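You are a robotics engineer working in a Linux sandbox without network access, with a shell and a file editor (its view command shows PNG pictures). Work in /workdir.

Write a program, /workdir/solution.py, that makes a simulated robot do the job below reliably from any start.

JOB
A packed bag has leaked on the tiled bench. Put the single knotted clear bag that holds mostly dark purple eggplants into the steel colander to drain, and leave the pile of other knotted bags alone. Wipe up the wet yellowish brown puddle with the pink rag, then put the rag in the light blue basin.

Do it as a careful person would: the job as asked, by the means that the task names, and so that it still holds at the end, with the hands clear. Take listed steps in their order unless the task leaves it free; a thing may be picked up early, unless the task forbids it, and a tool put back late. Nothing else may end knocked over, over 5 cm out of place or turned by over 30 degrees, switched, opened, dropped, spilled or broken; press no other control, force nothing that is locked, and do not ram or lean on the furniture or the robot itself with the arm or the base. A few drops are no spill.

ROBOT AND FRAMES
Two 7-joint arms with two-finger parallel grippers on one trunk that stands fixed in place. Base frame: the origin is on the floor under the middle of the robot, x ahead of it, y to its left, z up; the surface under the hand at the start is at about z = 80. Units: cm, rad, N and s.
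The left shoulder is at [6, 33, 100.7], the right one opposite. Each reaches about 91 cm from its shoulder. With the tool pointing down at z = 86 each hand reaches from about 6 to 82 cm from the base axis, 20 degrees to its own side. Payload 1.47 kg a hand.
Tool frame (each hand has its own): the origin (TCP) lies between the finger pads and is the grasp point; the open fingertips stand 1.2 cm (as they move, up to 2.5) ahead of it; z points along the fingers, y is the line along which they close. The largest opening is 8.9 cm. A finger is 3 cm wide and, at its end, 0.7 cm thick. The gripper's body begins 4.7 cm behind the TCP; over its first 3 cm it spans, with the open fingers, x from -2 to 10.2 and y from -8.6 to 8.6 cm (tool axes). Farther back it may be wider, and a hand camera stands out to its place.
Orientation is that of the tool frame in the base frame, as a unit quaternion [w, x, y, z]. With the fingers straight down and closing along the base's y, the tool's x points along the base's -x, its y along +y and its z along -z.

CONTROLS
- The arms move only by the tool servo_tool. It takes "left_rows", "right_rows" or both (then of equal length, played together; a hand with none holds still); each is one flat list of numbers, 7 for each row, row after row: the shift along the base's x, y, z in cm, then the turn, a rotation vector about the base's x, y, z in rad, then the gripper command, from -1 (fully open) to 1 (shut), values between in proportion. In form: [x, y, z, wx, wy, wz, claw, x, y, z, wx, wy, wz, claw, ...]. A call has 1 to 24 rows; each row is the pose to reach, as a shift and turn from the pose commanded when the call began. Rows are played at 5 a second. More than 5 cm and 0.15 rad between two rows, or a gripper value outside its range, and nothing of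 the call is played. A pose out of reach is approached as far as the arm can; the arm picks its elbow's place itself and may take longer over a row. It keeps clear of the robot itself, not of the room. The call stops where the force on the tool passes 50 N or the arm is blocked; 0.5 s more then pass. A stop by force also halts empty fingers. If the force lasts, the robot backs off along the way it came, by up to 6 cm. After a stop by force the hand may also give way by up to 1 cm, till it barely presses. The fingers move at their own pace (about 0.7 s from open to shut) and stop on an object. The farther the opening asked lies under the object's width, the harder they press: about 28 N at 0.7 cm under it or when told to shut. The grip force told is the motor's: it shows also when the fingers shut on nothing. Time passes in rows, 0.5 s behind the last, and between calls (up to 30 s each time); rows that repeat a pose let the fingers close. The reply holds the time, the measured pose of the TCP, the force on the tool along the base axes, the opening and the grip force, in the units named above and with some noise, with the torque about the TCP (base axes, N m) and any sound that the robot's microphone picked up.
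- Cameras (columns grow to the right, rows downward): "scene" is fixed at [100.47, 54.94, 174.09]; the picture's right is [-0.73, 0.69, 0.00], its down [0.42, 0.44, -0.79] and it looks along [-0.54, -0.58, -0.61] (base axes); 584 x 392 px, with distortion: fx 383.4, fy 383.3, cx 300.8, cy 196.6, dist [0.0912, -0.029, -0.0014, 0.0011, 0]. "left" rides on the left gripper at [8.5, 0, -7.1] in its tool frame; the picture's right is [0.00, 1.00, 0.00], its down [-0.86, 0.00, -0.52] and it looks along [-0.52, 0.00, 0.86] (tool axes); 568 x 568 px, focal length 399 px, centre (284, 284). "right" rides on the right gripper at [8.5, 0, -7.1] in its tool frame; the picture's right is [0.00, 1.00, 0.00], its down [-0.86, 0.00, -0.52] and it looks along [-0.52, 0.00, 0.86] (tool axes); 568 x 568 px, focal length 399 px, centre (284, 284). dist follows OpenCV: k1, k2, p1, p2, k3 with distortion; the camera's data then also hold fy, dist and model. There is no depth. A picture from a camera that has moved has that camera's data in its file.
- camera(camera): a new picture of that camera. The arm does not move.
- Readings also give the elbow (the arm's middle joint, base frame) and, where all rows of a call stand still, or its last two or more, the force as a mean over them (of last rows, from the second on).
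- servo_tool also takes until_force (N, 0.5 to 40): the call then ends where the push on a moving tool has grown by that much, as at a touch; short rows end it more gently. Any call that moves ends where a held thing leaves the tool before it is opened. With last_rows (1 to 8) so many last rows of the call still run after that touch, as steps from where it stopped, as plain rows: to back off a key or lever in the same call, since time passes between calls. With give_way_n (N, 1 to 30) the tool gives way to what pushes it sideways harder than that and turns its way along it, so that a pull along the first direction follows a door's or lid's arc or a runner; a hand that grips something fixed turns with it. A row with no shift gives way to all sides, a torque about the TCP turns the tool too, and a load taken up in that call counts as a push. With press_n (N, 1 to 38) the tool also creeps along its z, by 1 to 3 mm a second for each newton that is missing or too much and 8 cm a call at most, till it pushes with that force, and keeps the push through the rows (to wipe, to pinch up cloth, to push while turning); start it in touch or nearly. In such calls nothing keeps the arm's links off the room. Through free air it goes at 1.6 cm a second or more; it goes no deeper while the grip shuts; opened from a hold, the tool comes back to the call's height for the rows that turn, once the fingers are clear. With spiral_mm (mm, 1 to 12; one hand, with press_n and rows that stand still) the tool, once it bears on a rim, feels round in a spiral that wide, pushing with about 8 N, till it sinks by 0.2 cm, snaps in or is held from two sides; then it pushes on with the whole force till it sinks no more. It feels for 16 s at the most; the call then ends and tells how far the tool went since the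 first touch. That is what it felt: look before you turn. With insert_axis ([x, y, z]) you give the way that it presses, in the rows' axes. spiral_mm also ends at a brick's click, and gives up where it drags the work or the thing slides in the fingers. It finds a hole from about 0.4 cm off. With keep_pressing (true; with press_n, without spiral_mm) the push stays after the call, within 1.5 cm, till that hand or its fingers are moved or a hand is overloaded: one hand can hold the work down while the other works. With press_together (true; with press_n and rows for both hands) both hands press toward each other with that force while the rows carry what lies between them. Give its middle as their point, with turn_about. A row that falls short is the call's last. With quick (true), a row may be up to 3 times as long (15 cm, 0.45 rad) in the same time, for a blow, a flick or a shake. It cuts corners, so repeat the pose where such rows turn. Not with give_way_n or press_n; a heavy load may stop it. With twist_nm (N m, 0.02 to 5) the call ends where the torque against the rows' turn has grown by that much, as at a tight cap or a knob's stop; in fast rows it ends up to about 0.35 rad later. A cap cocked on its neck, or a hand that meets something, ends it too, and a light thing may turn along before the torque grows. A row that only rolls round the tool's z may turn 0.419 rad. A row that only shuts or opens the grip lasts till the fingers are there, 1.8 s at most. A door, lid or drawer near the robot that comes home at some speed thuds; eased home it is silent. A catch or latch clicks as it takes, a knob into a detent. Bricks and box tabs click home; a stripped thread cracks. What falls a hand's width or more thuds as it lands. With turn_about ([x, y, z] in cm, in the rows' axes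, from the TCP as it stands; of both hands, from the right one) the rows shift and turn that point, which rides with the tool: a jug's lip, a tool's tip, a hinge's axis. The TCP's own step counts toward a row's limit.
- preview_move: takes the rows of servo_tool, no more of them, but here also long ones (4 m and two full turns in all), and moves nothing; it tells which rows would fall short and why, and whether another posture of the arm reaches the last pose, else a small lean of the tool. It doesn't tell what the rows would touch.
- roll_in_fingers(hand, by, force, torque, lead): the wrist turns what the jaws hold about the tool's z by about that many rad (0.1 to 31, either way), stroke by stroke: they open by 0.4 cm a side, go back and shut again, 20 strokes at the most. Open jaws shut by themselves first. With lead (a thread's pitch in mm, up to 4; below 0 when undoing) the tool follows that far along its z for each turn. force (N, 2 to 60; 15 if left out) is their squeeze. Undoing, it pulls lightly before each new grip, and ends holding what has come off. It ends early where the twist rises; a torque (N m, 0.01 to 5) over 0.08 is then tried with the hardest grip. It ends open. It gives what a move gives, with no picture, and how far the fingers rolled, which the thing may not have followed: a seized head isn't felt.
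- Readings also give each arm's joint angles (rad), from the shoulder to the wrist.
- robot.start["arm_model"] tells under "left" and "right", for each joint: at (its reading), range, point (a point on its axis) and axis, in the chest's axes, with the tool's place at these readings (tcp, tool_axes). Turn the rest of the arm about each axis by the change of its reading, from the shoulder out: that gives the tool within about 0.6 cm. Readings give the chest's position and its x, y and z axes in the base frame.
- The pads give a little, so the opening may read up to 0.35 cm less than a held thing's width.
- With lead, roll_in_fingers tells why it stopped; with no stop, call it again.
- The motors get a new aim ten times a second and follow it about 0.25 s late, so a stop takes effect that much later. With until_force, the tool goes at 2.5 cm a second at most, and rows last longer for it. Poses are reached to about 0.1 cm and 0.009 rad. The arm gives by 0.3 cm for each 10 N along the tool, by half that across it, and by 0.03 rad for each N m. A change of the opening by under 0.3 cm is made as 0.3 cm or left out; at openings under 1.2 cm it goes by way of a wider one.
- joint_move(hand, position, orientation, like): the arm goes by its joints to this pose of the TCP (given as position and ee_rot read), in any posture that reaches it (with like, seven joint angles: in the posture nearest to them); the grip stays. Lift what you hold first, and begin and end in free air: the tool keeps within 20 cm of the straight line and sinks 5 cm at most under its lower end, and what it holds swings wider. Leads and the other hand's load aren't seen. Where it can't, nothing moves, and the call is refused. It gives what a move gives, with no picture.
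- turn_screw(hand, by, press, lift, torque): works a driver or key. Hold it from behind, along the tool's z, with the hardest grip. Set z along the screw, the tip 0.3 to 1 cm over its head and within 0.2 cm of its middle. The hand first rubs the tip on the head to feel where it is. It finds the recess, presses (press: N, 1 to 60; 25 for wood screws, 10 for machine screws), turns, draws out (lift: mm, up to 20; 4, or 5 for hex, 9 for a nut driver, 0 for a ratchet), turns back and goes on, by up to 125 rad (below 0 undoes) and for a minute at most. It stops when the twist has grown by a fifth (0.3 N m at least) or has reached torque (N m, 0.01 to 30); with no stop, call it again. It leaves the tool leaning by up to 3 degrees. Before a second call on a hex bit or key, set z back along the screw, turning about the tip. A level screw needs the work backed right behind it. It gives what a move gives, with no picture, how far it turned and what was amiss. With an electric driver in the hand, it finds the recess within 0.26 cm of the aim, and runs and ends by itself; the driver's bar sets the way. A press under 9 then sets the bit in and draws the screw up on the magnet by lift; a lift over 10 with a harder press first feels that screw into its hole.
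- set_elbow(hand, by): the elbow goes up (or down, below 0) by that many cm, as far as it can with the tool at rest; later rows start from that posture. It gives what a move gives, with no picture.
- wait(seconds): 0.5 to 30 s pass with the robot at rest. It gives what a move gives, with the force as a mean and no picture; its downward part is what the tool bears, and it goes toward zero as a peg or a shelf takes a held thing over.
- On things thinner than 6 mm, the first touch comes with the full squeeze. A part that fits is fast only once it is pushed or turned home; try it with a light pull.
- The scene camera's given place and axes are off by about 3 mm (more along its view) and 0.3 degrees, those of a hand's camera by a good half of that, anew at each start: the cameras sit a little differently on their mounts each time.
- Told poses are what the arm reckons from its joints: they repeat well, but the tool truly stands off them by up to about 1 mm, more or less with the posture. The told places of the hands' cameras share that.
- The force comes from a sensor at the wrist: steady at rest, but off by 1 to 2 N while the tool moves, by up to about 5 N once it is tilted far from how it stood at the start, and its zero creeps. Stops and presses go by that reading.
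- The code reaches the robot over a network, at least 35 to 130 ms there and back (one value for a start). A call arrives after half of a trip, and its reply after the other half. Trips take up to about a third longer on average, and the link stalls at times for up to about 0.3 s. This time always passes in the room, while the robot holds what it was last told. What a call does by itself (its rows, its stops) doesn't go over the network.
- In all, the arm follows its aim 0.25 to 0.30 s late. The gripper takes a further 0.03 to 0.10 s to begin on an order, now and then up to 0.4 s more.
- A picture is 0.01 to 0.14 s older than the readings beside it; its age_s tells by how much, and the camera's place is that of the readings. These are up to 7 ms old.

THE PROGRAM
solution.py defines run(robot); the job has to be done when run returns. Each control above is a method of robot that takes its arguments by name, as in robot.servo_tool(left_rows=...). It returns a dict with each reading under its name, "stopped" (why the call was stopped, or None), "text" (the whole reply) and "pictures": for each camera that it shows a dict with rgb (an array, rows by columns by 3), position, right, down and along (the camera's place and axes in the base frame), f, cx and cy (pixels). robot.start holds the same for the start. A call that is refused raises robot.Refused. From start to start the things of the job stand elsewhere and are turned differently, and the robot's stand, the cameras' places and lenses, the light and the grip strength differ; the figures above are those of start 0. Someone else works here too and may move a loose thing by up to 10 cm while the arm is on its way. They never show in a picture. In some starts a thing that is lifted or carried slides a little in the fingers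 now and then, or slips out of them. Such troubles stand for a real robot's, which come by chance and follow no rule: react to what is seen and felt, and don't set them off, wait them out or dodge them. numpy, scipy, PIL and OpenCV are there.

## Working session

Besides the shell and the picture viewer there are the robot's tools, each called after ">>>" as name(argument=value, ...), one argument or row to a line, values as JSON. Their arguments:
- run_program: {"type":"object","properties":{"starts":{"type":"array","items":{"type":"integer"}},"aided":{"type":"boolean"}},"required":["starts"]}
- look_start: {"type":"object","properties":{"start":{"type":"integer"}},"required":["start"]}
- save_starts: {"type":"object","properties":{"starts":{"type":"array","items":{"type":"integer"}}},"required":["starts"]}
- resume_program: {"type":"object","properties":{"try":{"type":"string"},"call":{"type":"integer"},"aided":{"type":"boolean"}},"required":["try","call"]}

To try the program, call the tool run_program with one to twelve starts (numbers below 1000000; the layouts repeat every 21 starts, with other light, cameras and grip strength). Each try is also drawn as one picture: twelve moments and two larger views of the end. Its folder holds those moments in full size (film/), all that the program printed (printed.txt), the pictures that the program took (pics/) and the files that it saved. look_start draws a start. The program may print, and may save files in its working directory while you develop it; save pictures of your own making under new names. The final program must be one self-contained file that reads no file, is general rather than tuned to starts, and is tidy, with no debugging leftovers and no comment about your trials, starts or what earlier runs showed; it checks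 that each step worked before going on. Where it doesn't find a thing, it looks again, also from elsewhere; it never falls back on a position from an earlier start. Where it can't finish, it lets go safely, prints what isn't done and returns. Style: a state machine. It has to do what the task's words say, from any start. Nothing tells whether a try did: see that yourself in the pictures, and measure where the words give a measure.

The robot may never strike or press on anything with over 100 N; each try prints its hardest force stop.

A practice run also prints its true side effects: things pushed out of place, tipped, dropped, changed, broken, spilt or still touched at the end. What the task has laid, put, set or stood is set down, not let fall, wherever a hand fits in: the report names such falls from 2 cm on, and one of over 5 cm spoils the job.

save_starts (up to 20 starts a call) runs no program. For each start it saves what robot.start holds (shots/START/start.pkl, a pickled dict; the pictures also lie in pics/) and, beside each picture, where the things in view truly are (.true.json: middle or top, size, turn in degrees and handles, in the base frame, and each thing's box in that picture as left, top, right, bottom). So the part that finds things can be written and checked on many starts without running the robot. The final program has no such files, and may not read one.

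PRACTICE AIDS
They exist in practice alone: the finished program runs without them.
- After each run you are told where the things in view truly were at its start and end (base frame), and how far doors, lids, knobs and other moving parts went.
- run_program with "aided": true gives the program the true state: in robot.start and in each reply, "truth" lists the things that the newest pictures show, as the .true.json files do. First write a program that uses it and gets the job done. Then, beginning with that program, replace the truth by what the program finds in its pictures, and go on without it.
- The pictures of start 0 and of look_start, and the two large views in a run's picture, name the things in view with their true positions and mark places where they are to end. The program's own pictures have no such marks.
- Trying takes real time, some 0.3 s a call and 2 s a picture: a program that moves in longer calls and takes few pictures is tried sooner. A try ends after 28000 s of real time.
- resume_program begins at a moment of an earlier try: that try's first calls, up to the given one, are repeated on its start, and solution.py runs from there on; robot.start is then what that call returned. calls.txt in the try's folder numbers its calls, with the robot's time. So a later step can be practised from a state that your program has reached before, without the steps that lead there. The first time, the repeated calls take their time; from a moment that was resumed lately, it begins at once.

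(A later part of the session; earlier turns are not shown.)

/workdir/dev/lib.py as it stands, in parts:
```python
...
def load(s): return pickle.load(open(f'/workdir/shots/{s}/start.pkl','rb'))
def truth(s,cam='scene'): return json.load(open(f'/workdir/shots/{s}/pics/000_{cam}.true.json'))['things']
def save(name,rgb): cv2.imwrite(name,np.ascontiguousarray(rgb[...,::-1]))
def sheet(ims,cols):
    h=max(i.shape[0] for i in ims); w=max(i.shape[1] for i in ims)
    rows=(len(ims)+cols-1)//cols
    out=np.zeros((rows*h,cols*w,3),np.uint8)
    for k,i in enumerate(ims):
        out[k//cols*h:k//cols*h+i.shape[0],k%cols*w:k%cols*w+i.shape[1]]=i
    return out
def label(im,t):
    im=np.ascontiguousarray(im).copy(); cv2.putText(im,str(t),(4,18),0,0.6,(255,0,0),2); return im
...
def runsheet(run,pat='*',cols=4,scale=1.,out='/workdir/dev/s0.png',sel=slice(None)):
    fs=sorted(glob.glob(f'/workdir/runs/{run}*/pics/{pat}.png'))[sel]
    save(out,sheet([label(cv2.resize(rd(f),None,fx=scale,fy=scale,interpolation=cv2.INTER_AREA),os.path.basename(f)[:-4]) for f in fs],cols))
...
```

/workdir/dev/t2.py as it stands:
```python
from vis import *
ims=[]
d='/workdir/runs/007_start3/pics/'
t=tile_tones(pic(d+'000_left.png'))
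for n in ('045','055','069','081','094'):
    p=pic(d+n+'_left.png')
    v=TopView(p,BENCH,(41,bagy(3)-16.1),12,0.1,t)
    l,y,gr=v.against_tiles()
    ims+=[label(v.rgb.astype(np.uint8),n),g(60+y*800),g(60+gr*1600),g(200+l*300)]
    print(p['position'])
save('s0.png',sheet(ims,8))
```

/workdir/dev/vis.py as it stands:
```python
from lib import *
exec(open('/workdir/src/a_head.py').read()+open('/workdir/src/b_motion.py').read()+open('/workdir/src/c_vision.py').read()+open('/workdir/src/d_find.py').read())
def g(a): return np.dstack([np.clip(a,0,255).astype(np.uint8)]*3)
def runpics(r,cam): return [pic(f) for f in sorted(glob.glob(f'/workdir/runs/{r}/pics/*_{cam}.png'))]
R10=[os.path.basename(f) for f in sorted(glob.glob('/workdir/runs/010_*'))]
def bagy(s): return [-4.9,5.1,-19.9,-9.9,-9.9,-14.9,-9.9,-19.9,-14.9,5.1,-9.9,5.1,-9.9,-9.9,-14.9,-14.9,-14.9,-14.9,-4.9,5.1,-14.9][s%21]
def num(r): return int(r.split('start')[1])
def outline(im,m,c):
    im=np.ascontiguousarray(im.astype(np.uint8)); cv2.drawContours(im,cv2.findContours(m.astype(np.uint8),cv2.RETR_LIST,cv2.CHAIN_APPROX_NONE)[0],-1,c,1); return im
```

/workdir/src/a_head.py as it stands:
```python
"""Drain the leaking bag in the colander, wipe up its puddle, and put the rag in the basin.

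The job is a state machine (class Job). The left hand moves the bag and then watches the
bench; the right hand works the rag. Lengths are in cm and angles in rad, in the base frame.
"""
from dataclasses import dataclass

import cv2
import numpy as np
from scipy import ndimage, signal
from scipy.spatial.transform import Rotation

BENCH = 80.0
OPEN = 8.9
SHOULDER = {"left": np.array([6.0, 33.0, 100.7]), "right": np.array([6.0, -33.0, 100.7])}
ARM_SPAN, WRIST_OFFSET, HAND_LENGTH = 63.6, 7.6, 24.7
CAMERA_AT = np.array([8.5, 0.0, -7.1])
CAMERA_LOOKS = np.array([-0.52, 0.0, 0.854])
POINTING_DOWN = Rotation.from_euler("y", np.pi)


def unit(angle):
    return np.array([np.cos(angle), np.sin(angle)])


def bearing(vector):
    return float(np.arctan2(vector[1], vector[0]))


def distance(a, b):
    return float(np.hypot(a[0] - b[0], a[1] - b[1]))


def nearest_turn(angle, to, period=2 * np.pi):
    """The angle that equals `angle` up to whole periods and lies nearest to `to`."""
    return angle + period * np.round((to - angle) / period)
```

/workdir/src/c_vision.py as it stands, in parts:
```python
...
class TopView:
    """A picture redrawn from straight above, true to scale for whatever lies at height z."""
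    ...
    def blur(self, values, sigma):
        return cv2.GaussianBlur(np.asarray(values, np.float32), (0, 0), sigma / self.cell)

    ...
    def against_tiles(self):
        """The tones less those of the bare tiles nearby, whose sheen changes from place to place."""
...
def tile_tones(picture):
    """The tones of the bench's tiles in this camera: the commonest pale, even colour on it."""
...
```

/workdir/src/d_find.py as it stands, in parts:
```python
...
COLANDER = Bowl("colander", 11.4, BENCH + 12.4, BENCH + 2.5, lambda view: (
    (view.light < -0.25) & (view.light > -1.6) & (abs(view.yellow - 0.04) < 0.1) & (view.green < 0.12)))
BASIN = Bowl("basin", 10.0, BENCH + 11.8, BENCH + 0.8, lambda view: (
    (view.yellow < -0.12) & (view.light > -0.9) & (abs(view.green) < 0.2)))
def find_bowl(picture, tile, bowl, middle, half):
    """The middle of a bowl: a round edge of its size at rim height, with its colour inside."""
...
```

View /workdir/dev/s0.png

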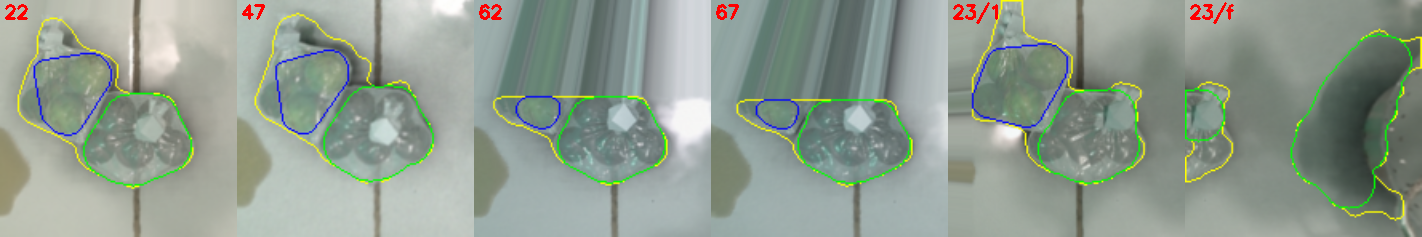

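```bash
cd /workdir/dev; sed -i "s#t=tile_tones(pic(d+'000_left.png'))#t=tile_tones(load(3)['pictures']['left'])#" t2.py; python t2.py
```

```text
[ 34.96  -1.89 109.94]
[ 34.96  -1.88 109.93]
[ 34.95  -1.88 109.94]
[ 34.95  -1.88 109.94]
[ 34.95  -1.88 109.94]
```

View /workdir/dev/s0.png

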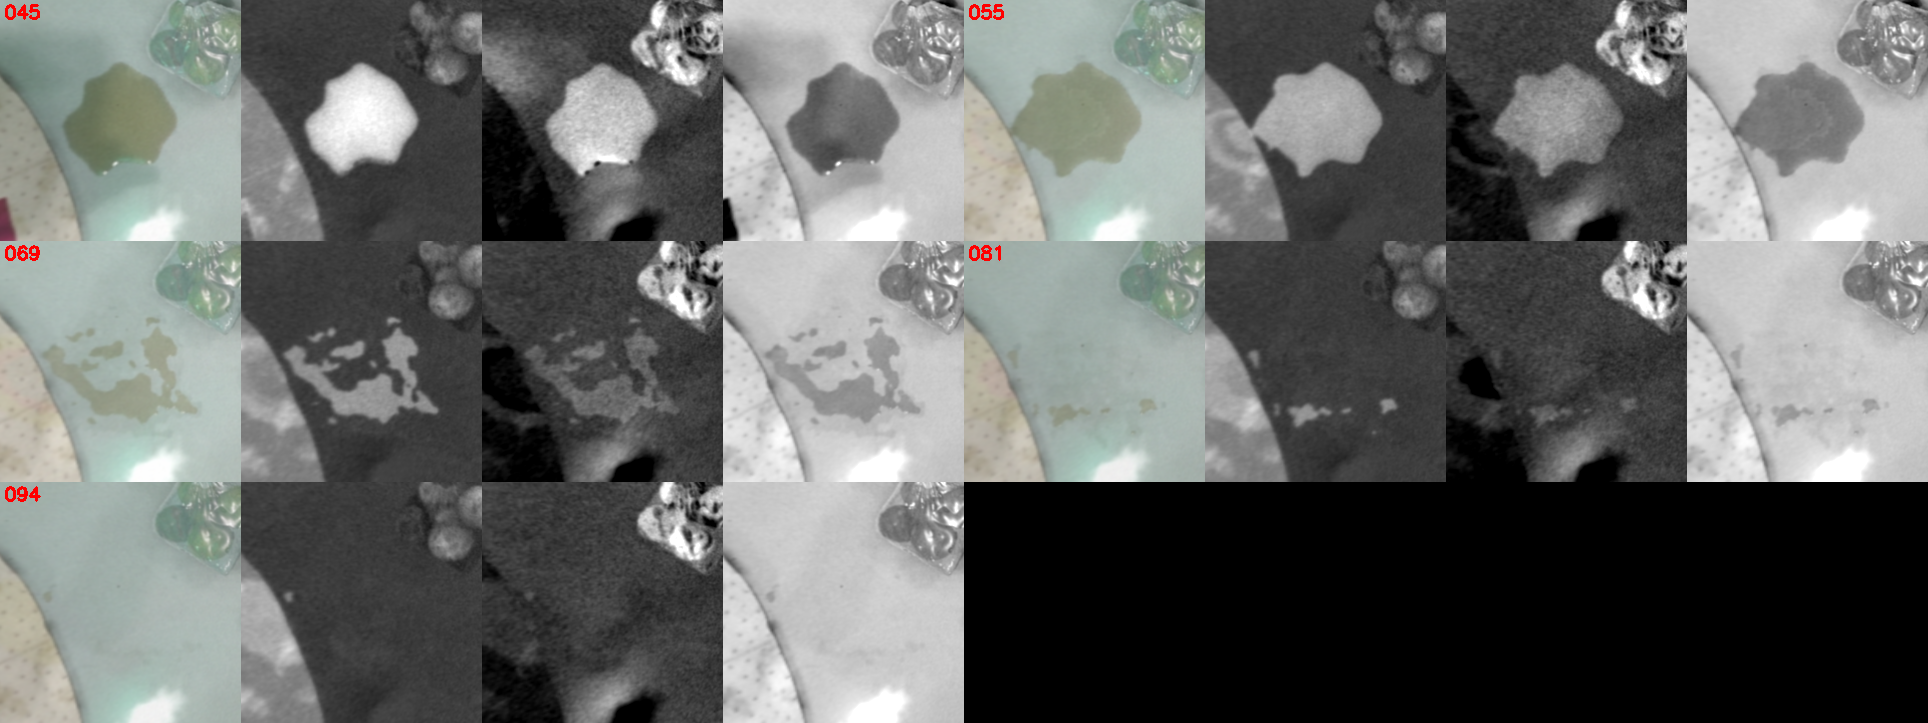

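```bash
cd /workdir/dev; cat > t2.py <<'E'
from vis import *
ims=[]
def show(p,t,by,tag):
    v=TopView(p,BENCH,(41,by-17),13,0.11,t)
    l,y,gr=v.against_tiles()
    ims.extend([label(v.rgb.astype(np.uint8),tag),g(60+y*800),g(60+v.blur(y-3.3*gr,.2)*800),g(200+l*300)])
for r in R10:
    s=num(r); P=runpics(r,'left'); t=tile_tones(P[0])
    show(P[5],t,bagy(s),f'{s}')
for s in (17,20,25,46):
    p=load(s)['pictures']['left']; show(p,tile_tones(p),bagy(s),f'{s}st')
save('s0.png',sheet(ims,8))
E
python t2.py
```

```text
(no output)
```

View /workdir/dev/s0.png

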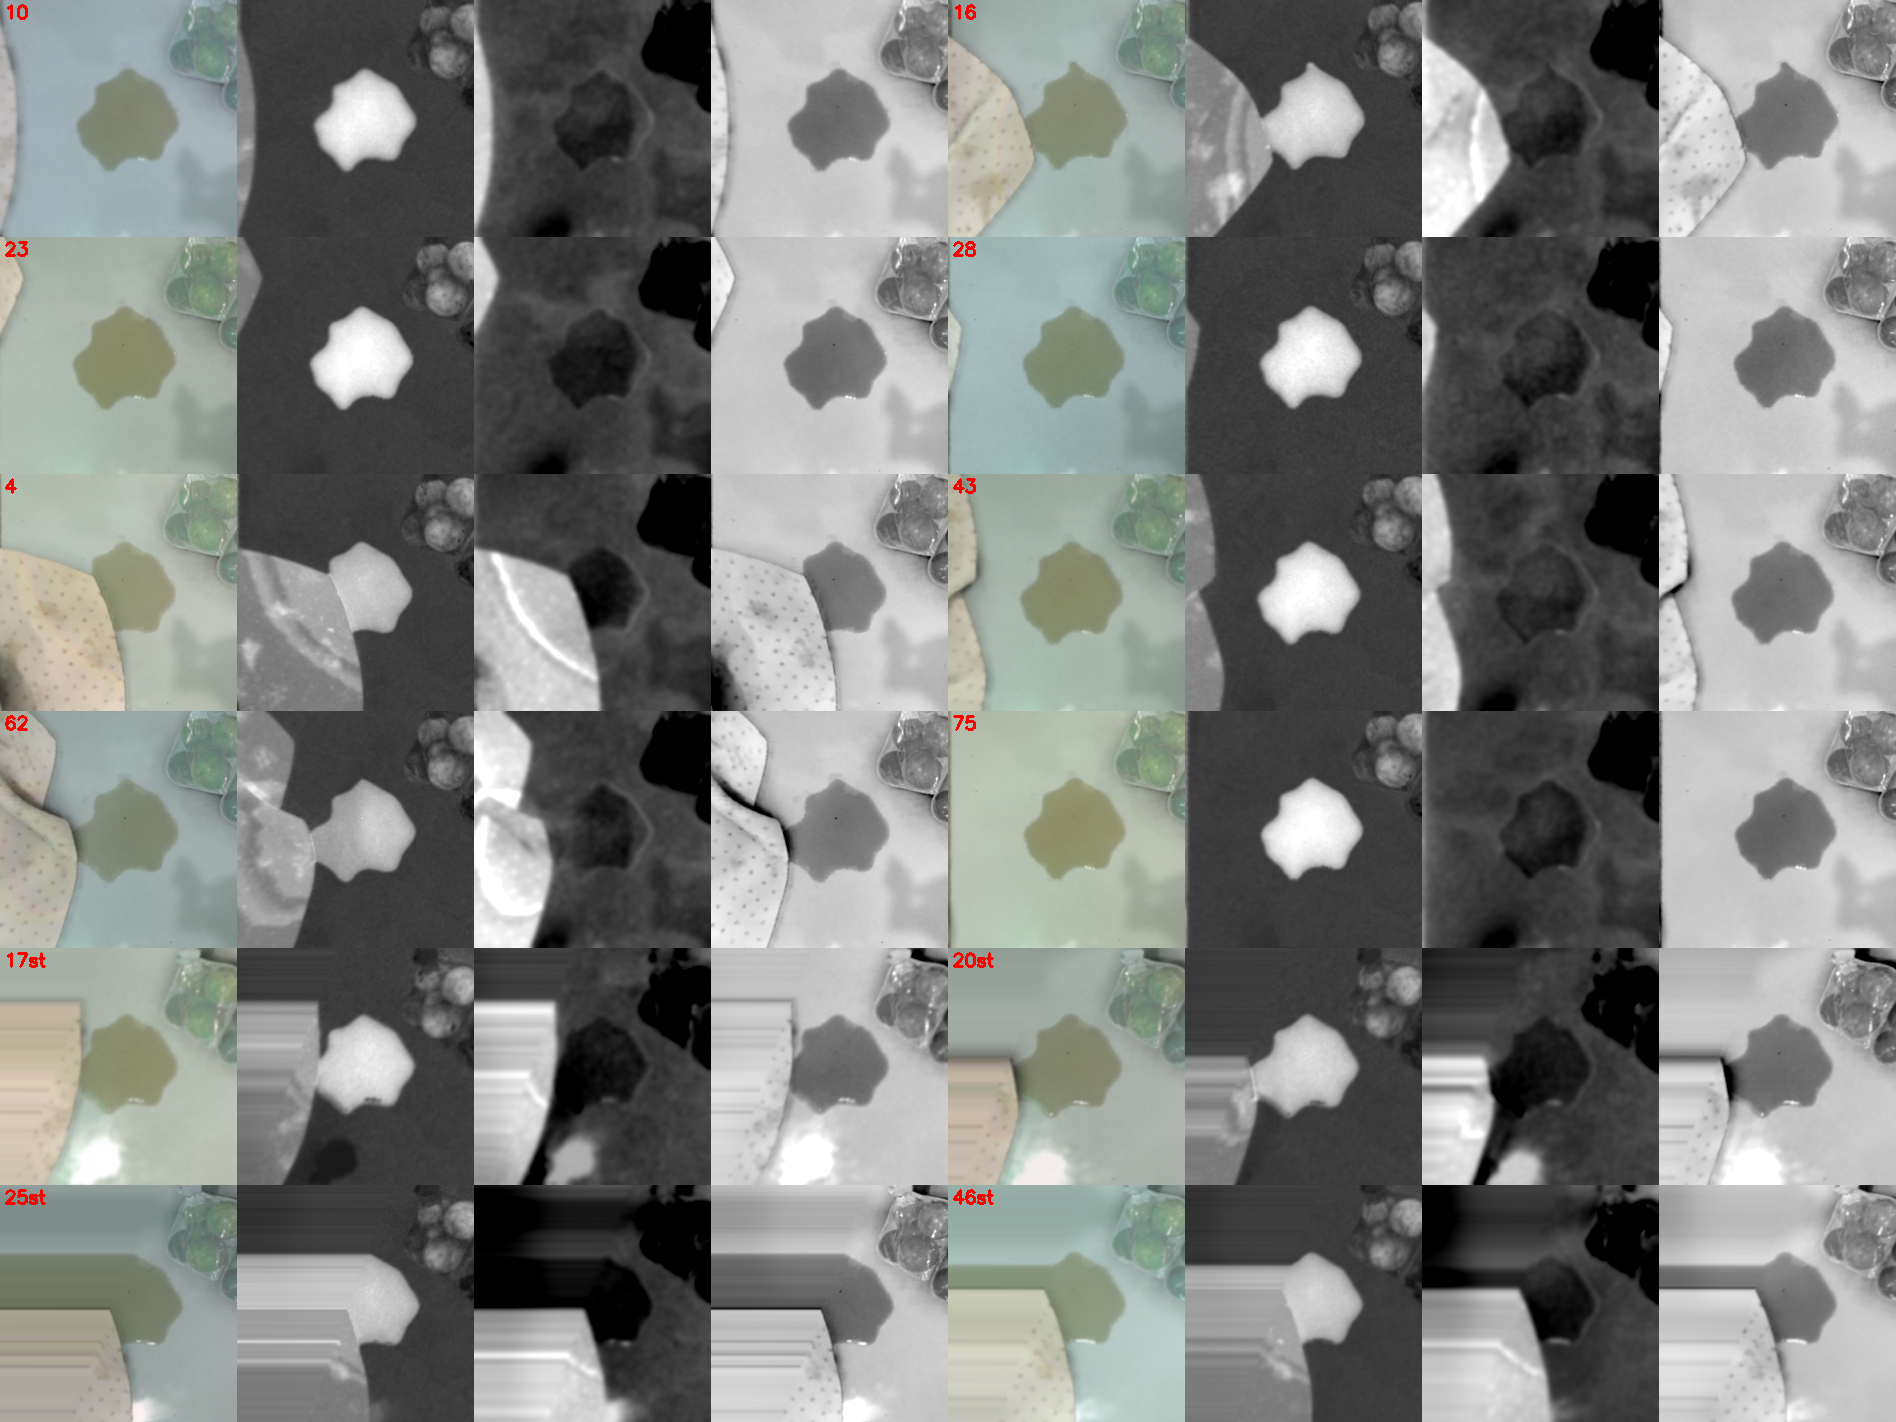

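```bash
cd /workdir/dev; python - <<'E'
from lib import *
runsheet('006_start3','*',7,0.45)
for s in range(21):
    T={t['name']:t for t in truth(s)}
    by=[-4.9,5.1,-19.9,-9.9,-9.9,-14.9,-9.9,-19.9,-14.9,5.1,-9.9,5.1,-9.9,-9.9,-14.9,-14.9,-14.9,-14.9,-4.9,5.1,-14.9][s]
    b=np.array(T['small basin']['centre'][:2]);c=np.array(T['colander']['centre'][:2])
    print(s,by,'basin-pud',(b-(41,by-16.1)).round(0),'col-bag',(c-(37,by)).round(0),end=' | ')
print([ (t['name'],t.get('size')) for t in truth(0)])
E
```

```text
0 -4.9 basin-pud [  7. -37.] col-bag [-1. 33.] | 1 5.1 basin-pud [  1. -28.] col-bag [13. 44.] | 2 -19.9 basin-pud [ -7. -32.] col-bag [ 1. 26.] | 3 -9.9 basin-pud [ 11. -23.] col-bag [ 8. 36.] | 4 -9.9 basin-pud [ 14. -18.] col-bag [ 8. 43.] | 5 -14.9 basin-pud [ -2. -32.] col-bag [-2. 33.] | 6 -9.9 basin-pud [-10. -32.] col-bag [ 4. 36.] | 7 -19.9 basin-pud [  2. -33.] col-bag [14. 46.] | 8 -14.9 basin-pud [  7. -24.] col-bag [ 6. 30.] | 9 5.1 basin-pud [ -1. -33.] col-bag [ 6. 42.] | 10 -9.9 basin-pud [  1. -30.] col-bag [ 0. 35.] | 11 5.1 basin-pud [ -4. -27.] col-bag [ 5. 37.] | 12 -9.9 basin-pud [  3. -33.] col-bag [ 4. 29.] | 13 -9.9 basin-pud [  5. -29.] col-bag [ 4. 43.] | 14 -14.9 basin-pud [-10. -34.] col-bag [ 2. 42.] | 15 -14.9 basin-pud [ -0. -28.] col-bag [12. 41.] | 16 -14.9 basin-pud [ -0. -28.] col-bag [ 4. 29.] | 17 -14.9 basin-pud [  0. -23.] col-bag [ 3. 37.] | 18 -4.9 basin-pud [ 10. -29.] col-bag [ 1. 37.] | 19 5.1 basin-pud [ 11. -36.] col-bag [ 7. 42.] | 20 -14.9 basin-pud [  3. -24.] col-bag [12. 46.] | [('knotted bag', [10.9, 9.3, 6.9]), ('colander', [30.0, 23.6, 12.5]), ('pink rag', None), ('small basin', [20.4, 19.9, 11.8]), ('knotted bag', [9.6, 11.7, 6.8]), ('dotted cloth', None)]
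```

View /workdir/dev/s0.png

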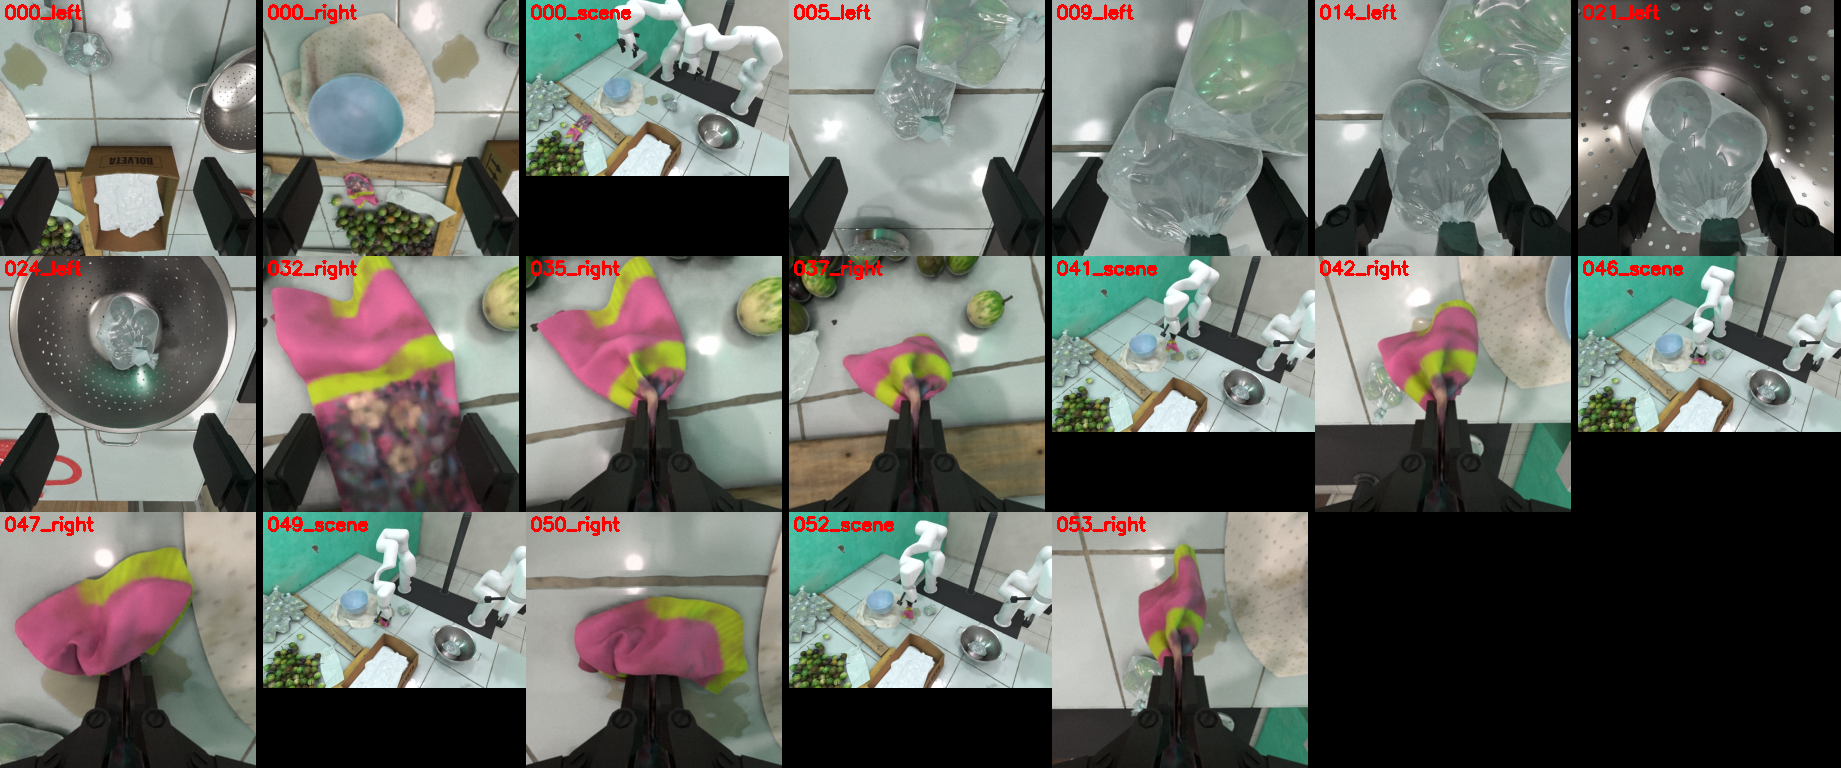

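```bash
cd /workdir/dev; cat > t3.py <<'E'
from vis import *
np.set_printoptions(precision=2,suppress=True)
ims=[]
def show(p,t,s,tag):
    T={t['name']:t for t in truth(s)}; c=np.array(T['colander']['centre'][:2])
    v=TopView(p,84.5,c,10,0.1,t)
    ims.extend([label(v.rgb.astype(np.uint8),tag),g(230+v.light*150),g(100+v.blur(v.green-v.yellow/2,.2)*800),g(100+v.yellow*800)])
for s in (2,3):
    P=runpics(f'006_start{s}','left'); show(P[-1],tile_tones(P[0]),s,f'bag{s}')
for r in R10[:6]:
    s=num(r); P=runpics(r,'left'); show(P[4],tile_tones(P[0]),s,f'{s}')
save('s0.png',sheet(ims,8))
import copy
for name,B,cam,i in (('colander',COLANDER,'left',4),('small basin',BASIN,'right',4)):
  for rad in (B.radius-.4,B.radius,B.radius+.4):
    b=copy.copy(B); b.radius=rad; e=[];e2=[]
    for r in R10:
        s=num(r); P=runpics(r,cam); c=np.array({t['name']:t for t in truth(s)}[name]['centre'][:2])
        f=find_bowl(P[i],tile_tones(P[0]),b,c+.1,14); e.append([np.nan]*2 if f is None else f-c)
    for s in range(0,80,2):
        p=load(s)['pictures']['scene']; c=np.array({t['name']:t for t in truth(s)}[name]['centre'][:2])
        f=find_bowl(p,tile_tones(p),b,c+.1,14); e2.append([np.nan]*2 if f is None else f-c)
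    print(name,round(rad,1),np.mean(e,0),np.std(e,0),'scene',np.mean(e2,0),np.std(e2,0))
E
python t3.py
```

```text
colander 11.0 [ 0.04 -0.21] [0.24 0.24] scene [ 0.26 -0.02] [0.59 0.62]
colander 11.4 [ 0.04 -0.46] [0.28 0.3 ] scene [ 0.29 -0.06] [0.62 0.57]
colander 11.8 [ 0.05 -0.42] [0.35 0.7 ] scene [-0.08 -0.14] [0.66 0.58]
small basin 9.6 [-0.03 -0.03] [0.15 0.08] scene [-0.18 -0.09] [0.58 0.65]
small basin 10.0 [-0.15  0.04] [0.18 0.11] scene [-0.27 -0.16] [0.6  0.65]
small basin 10.4 [-0.14  0.07] [0.21 0.12] scene [-0.29 -0.14] [0.61 0.68]
```

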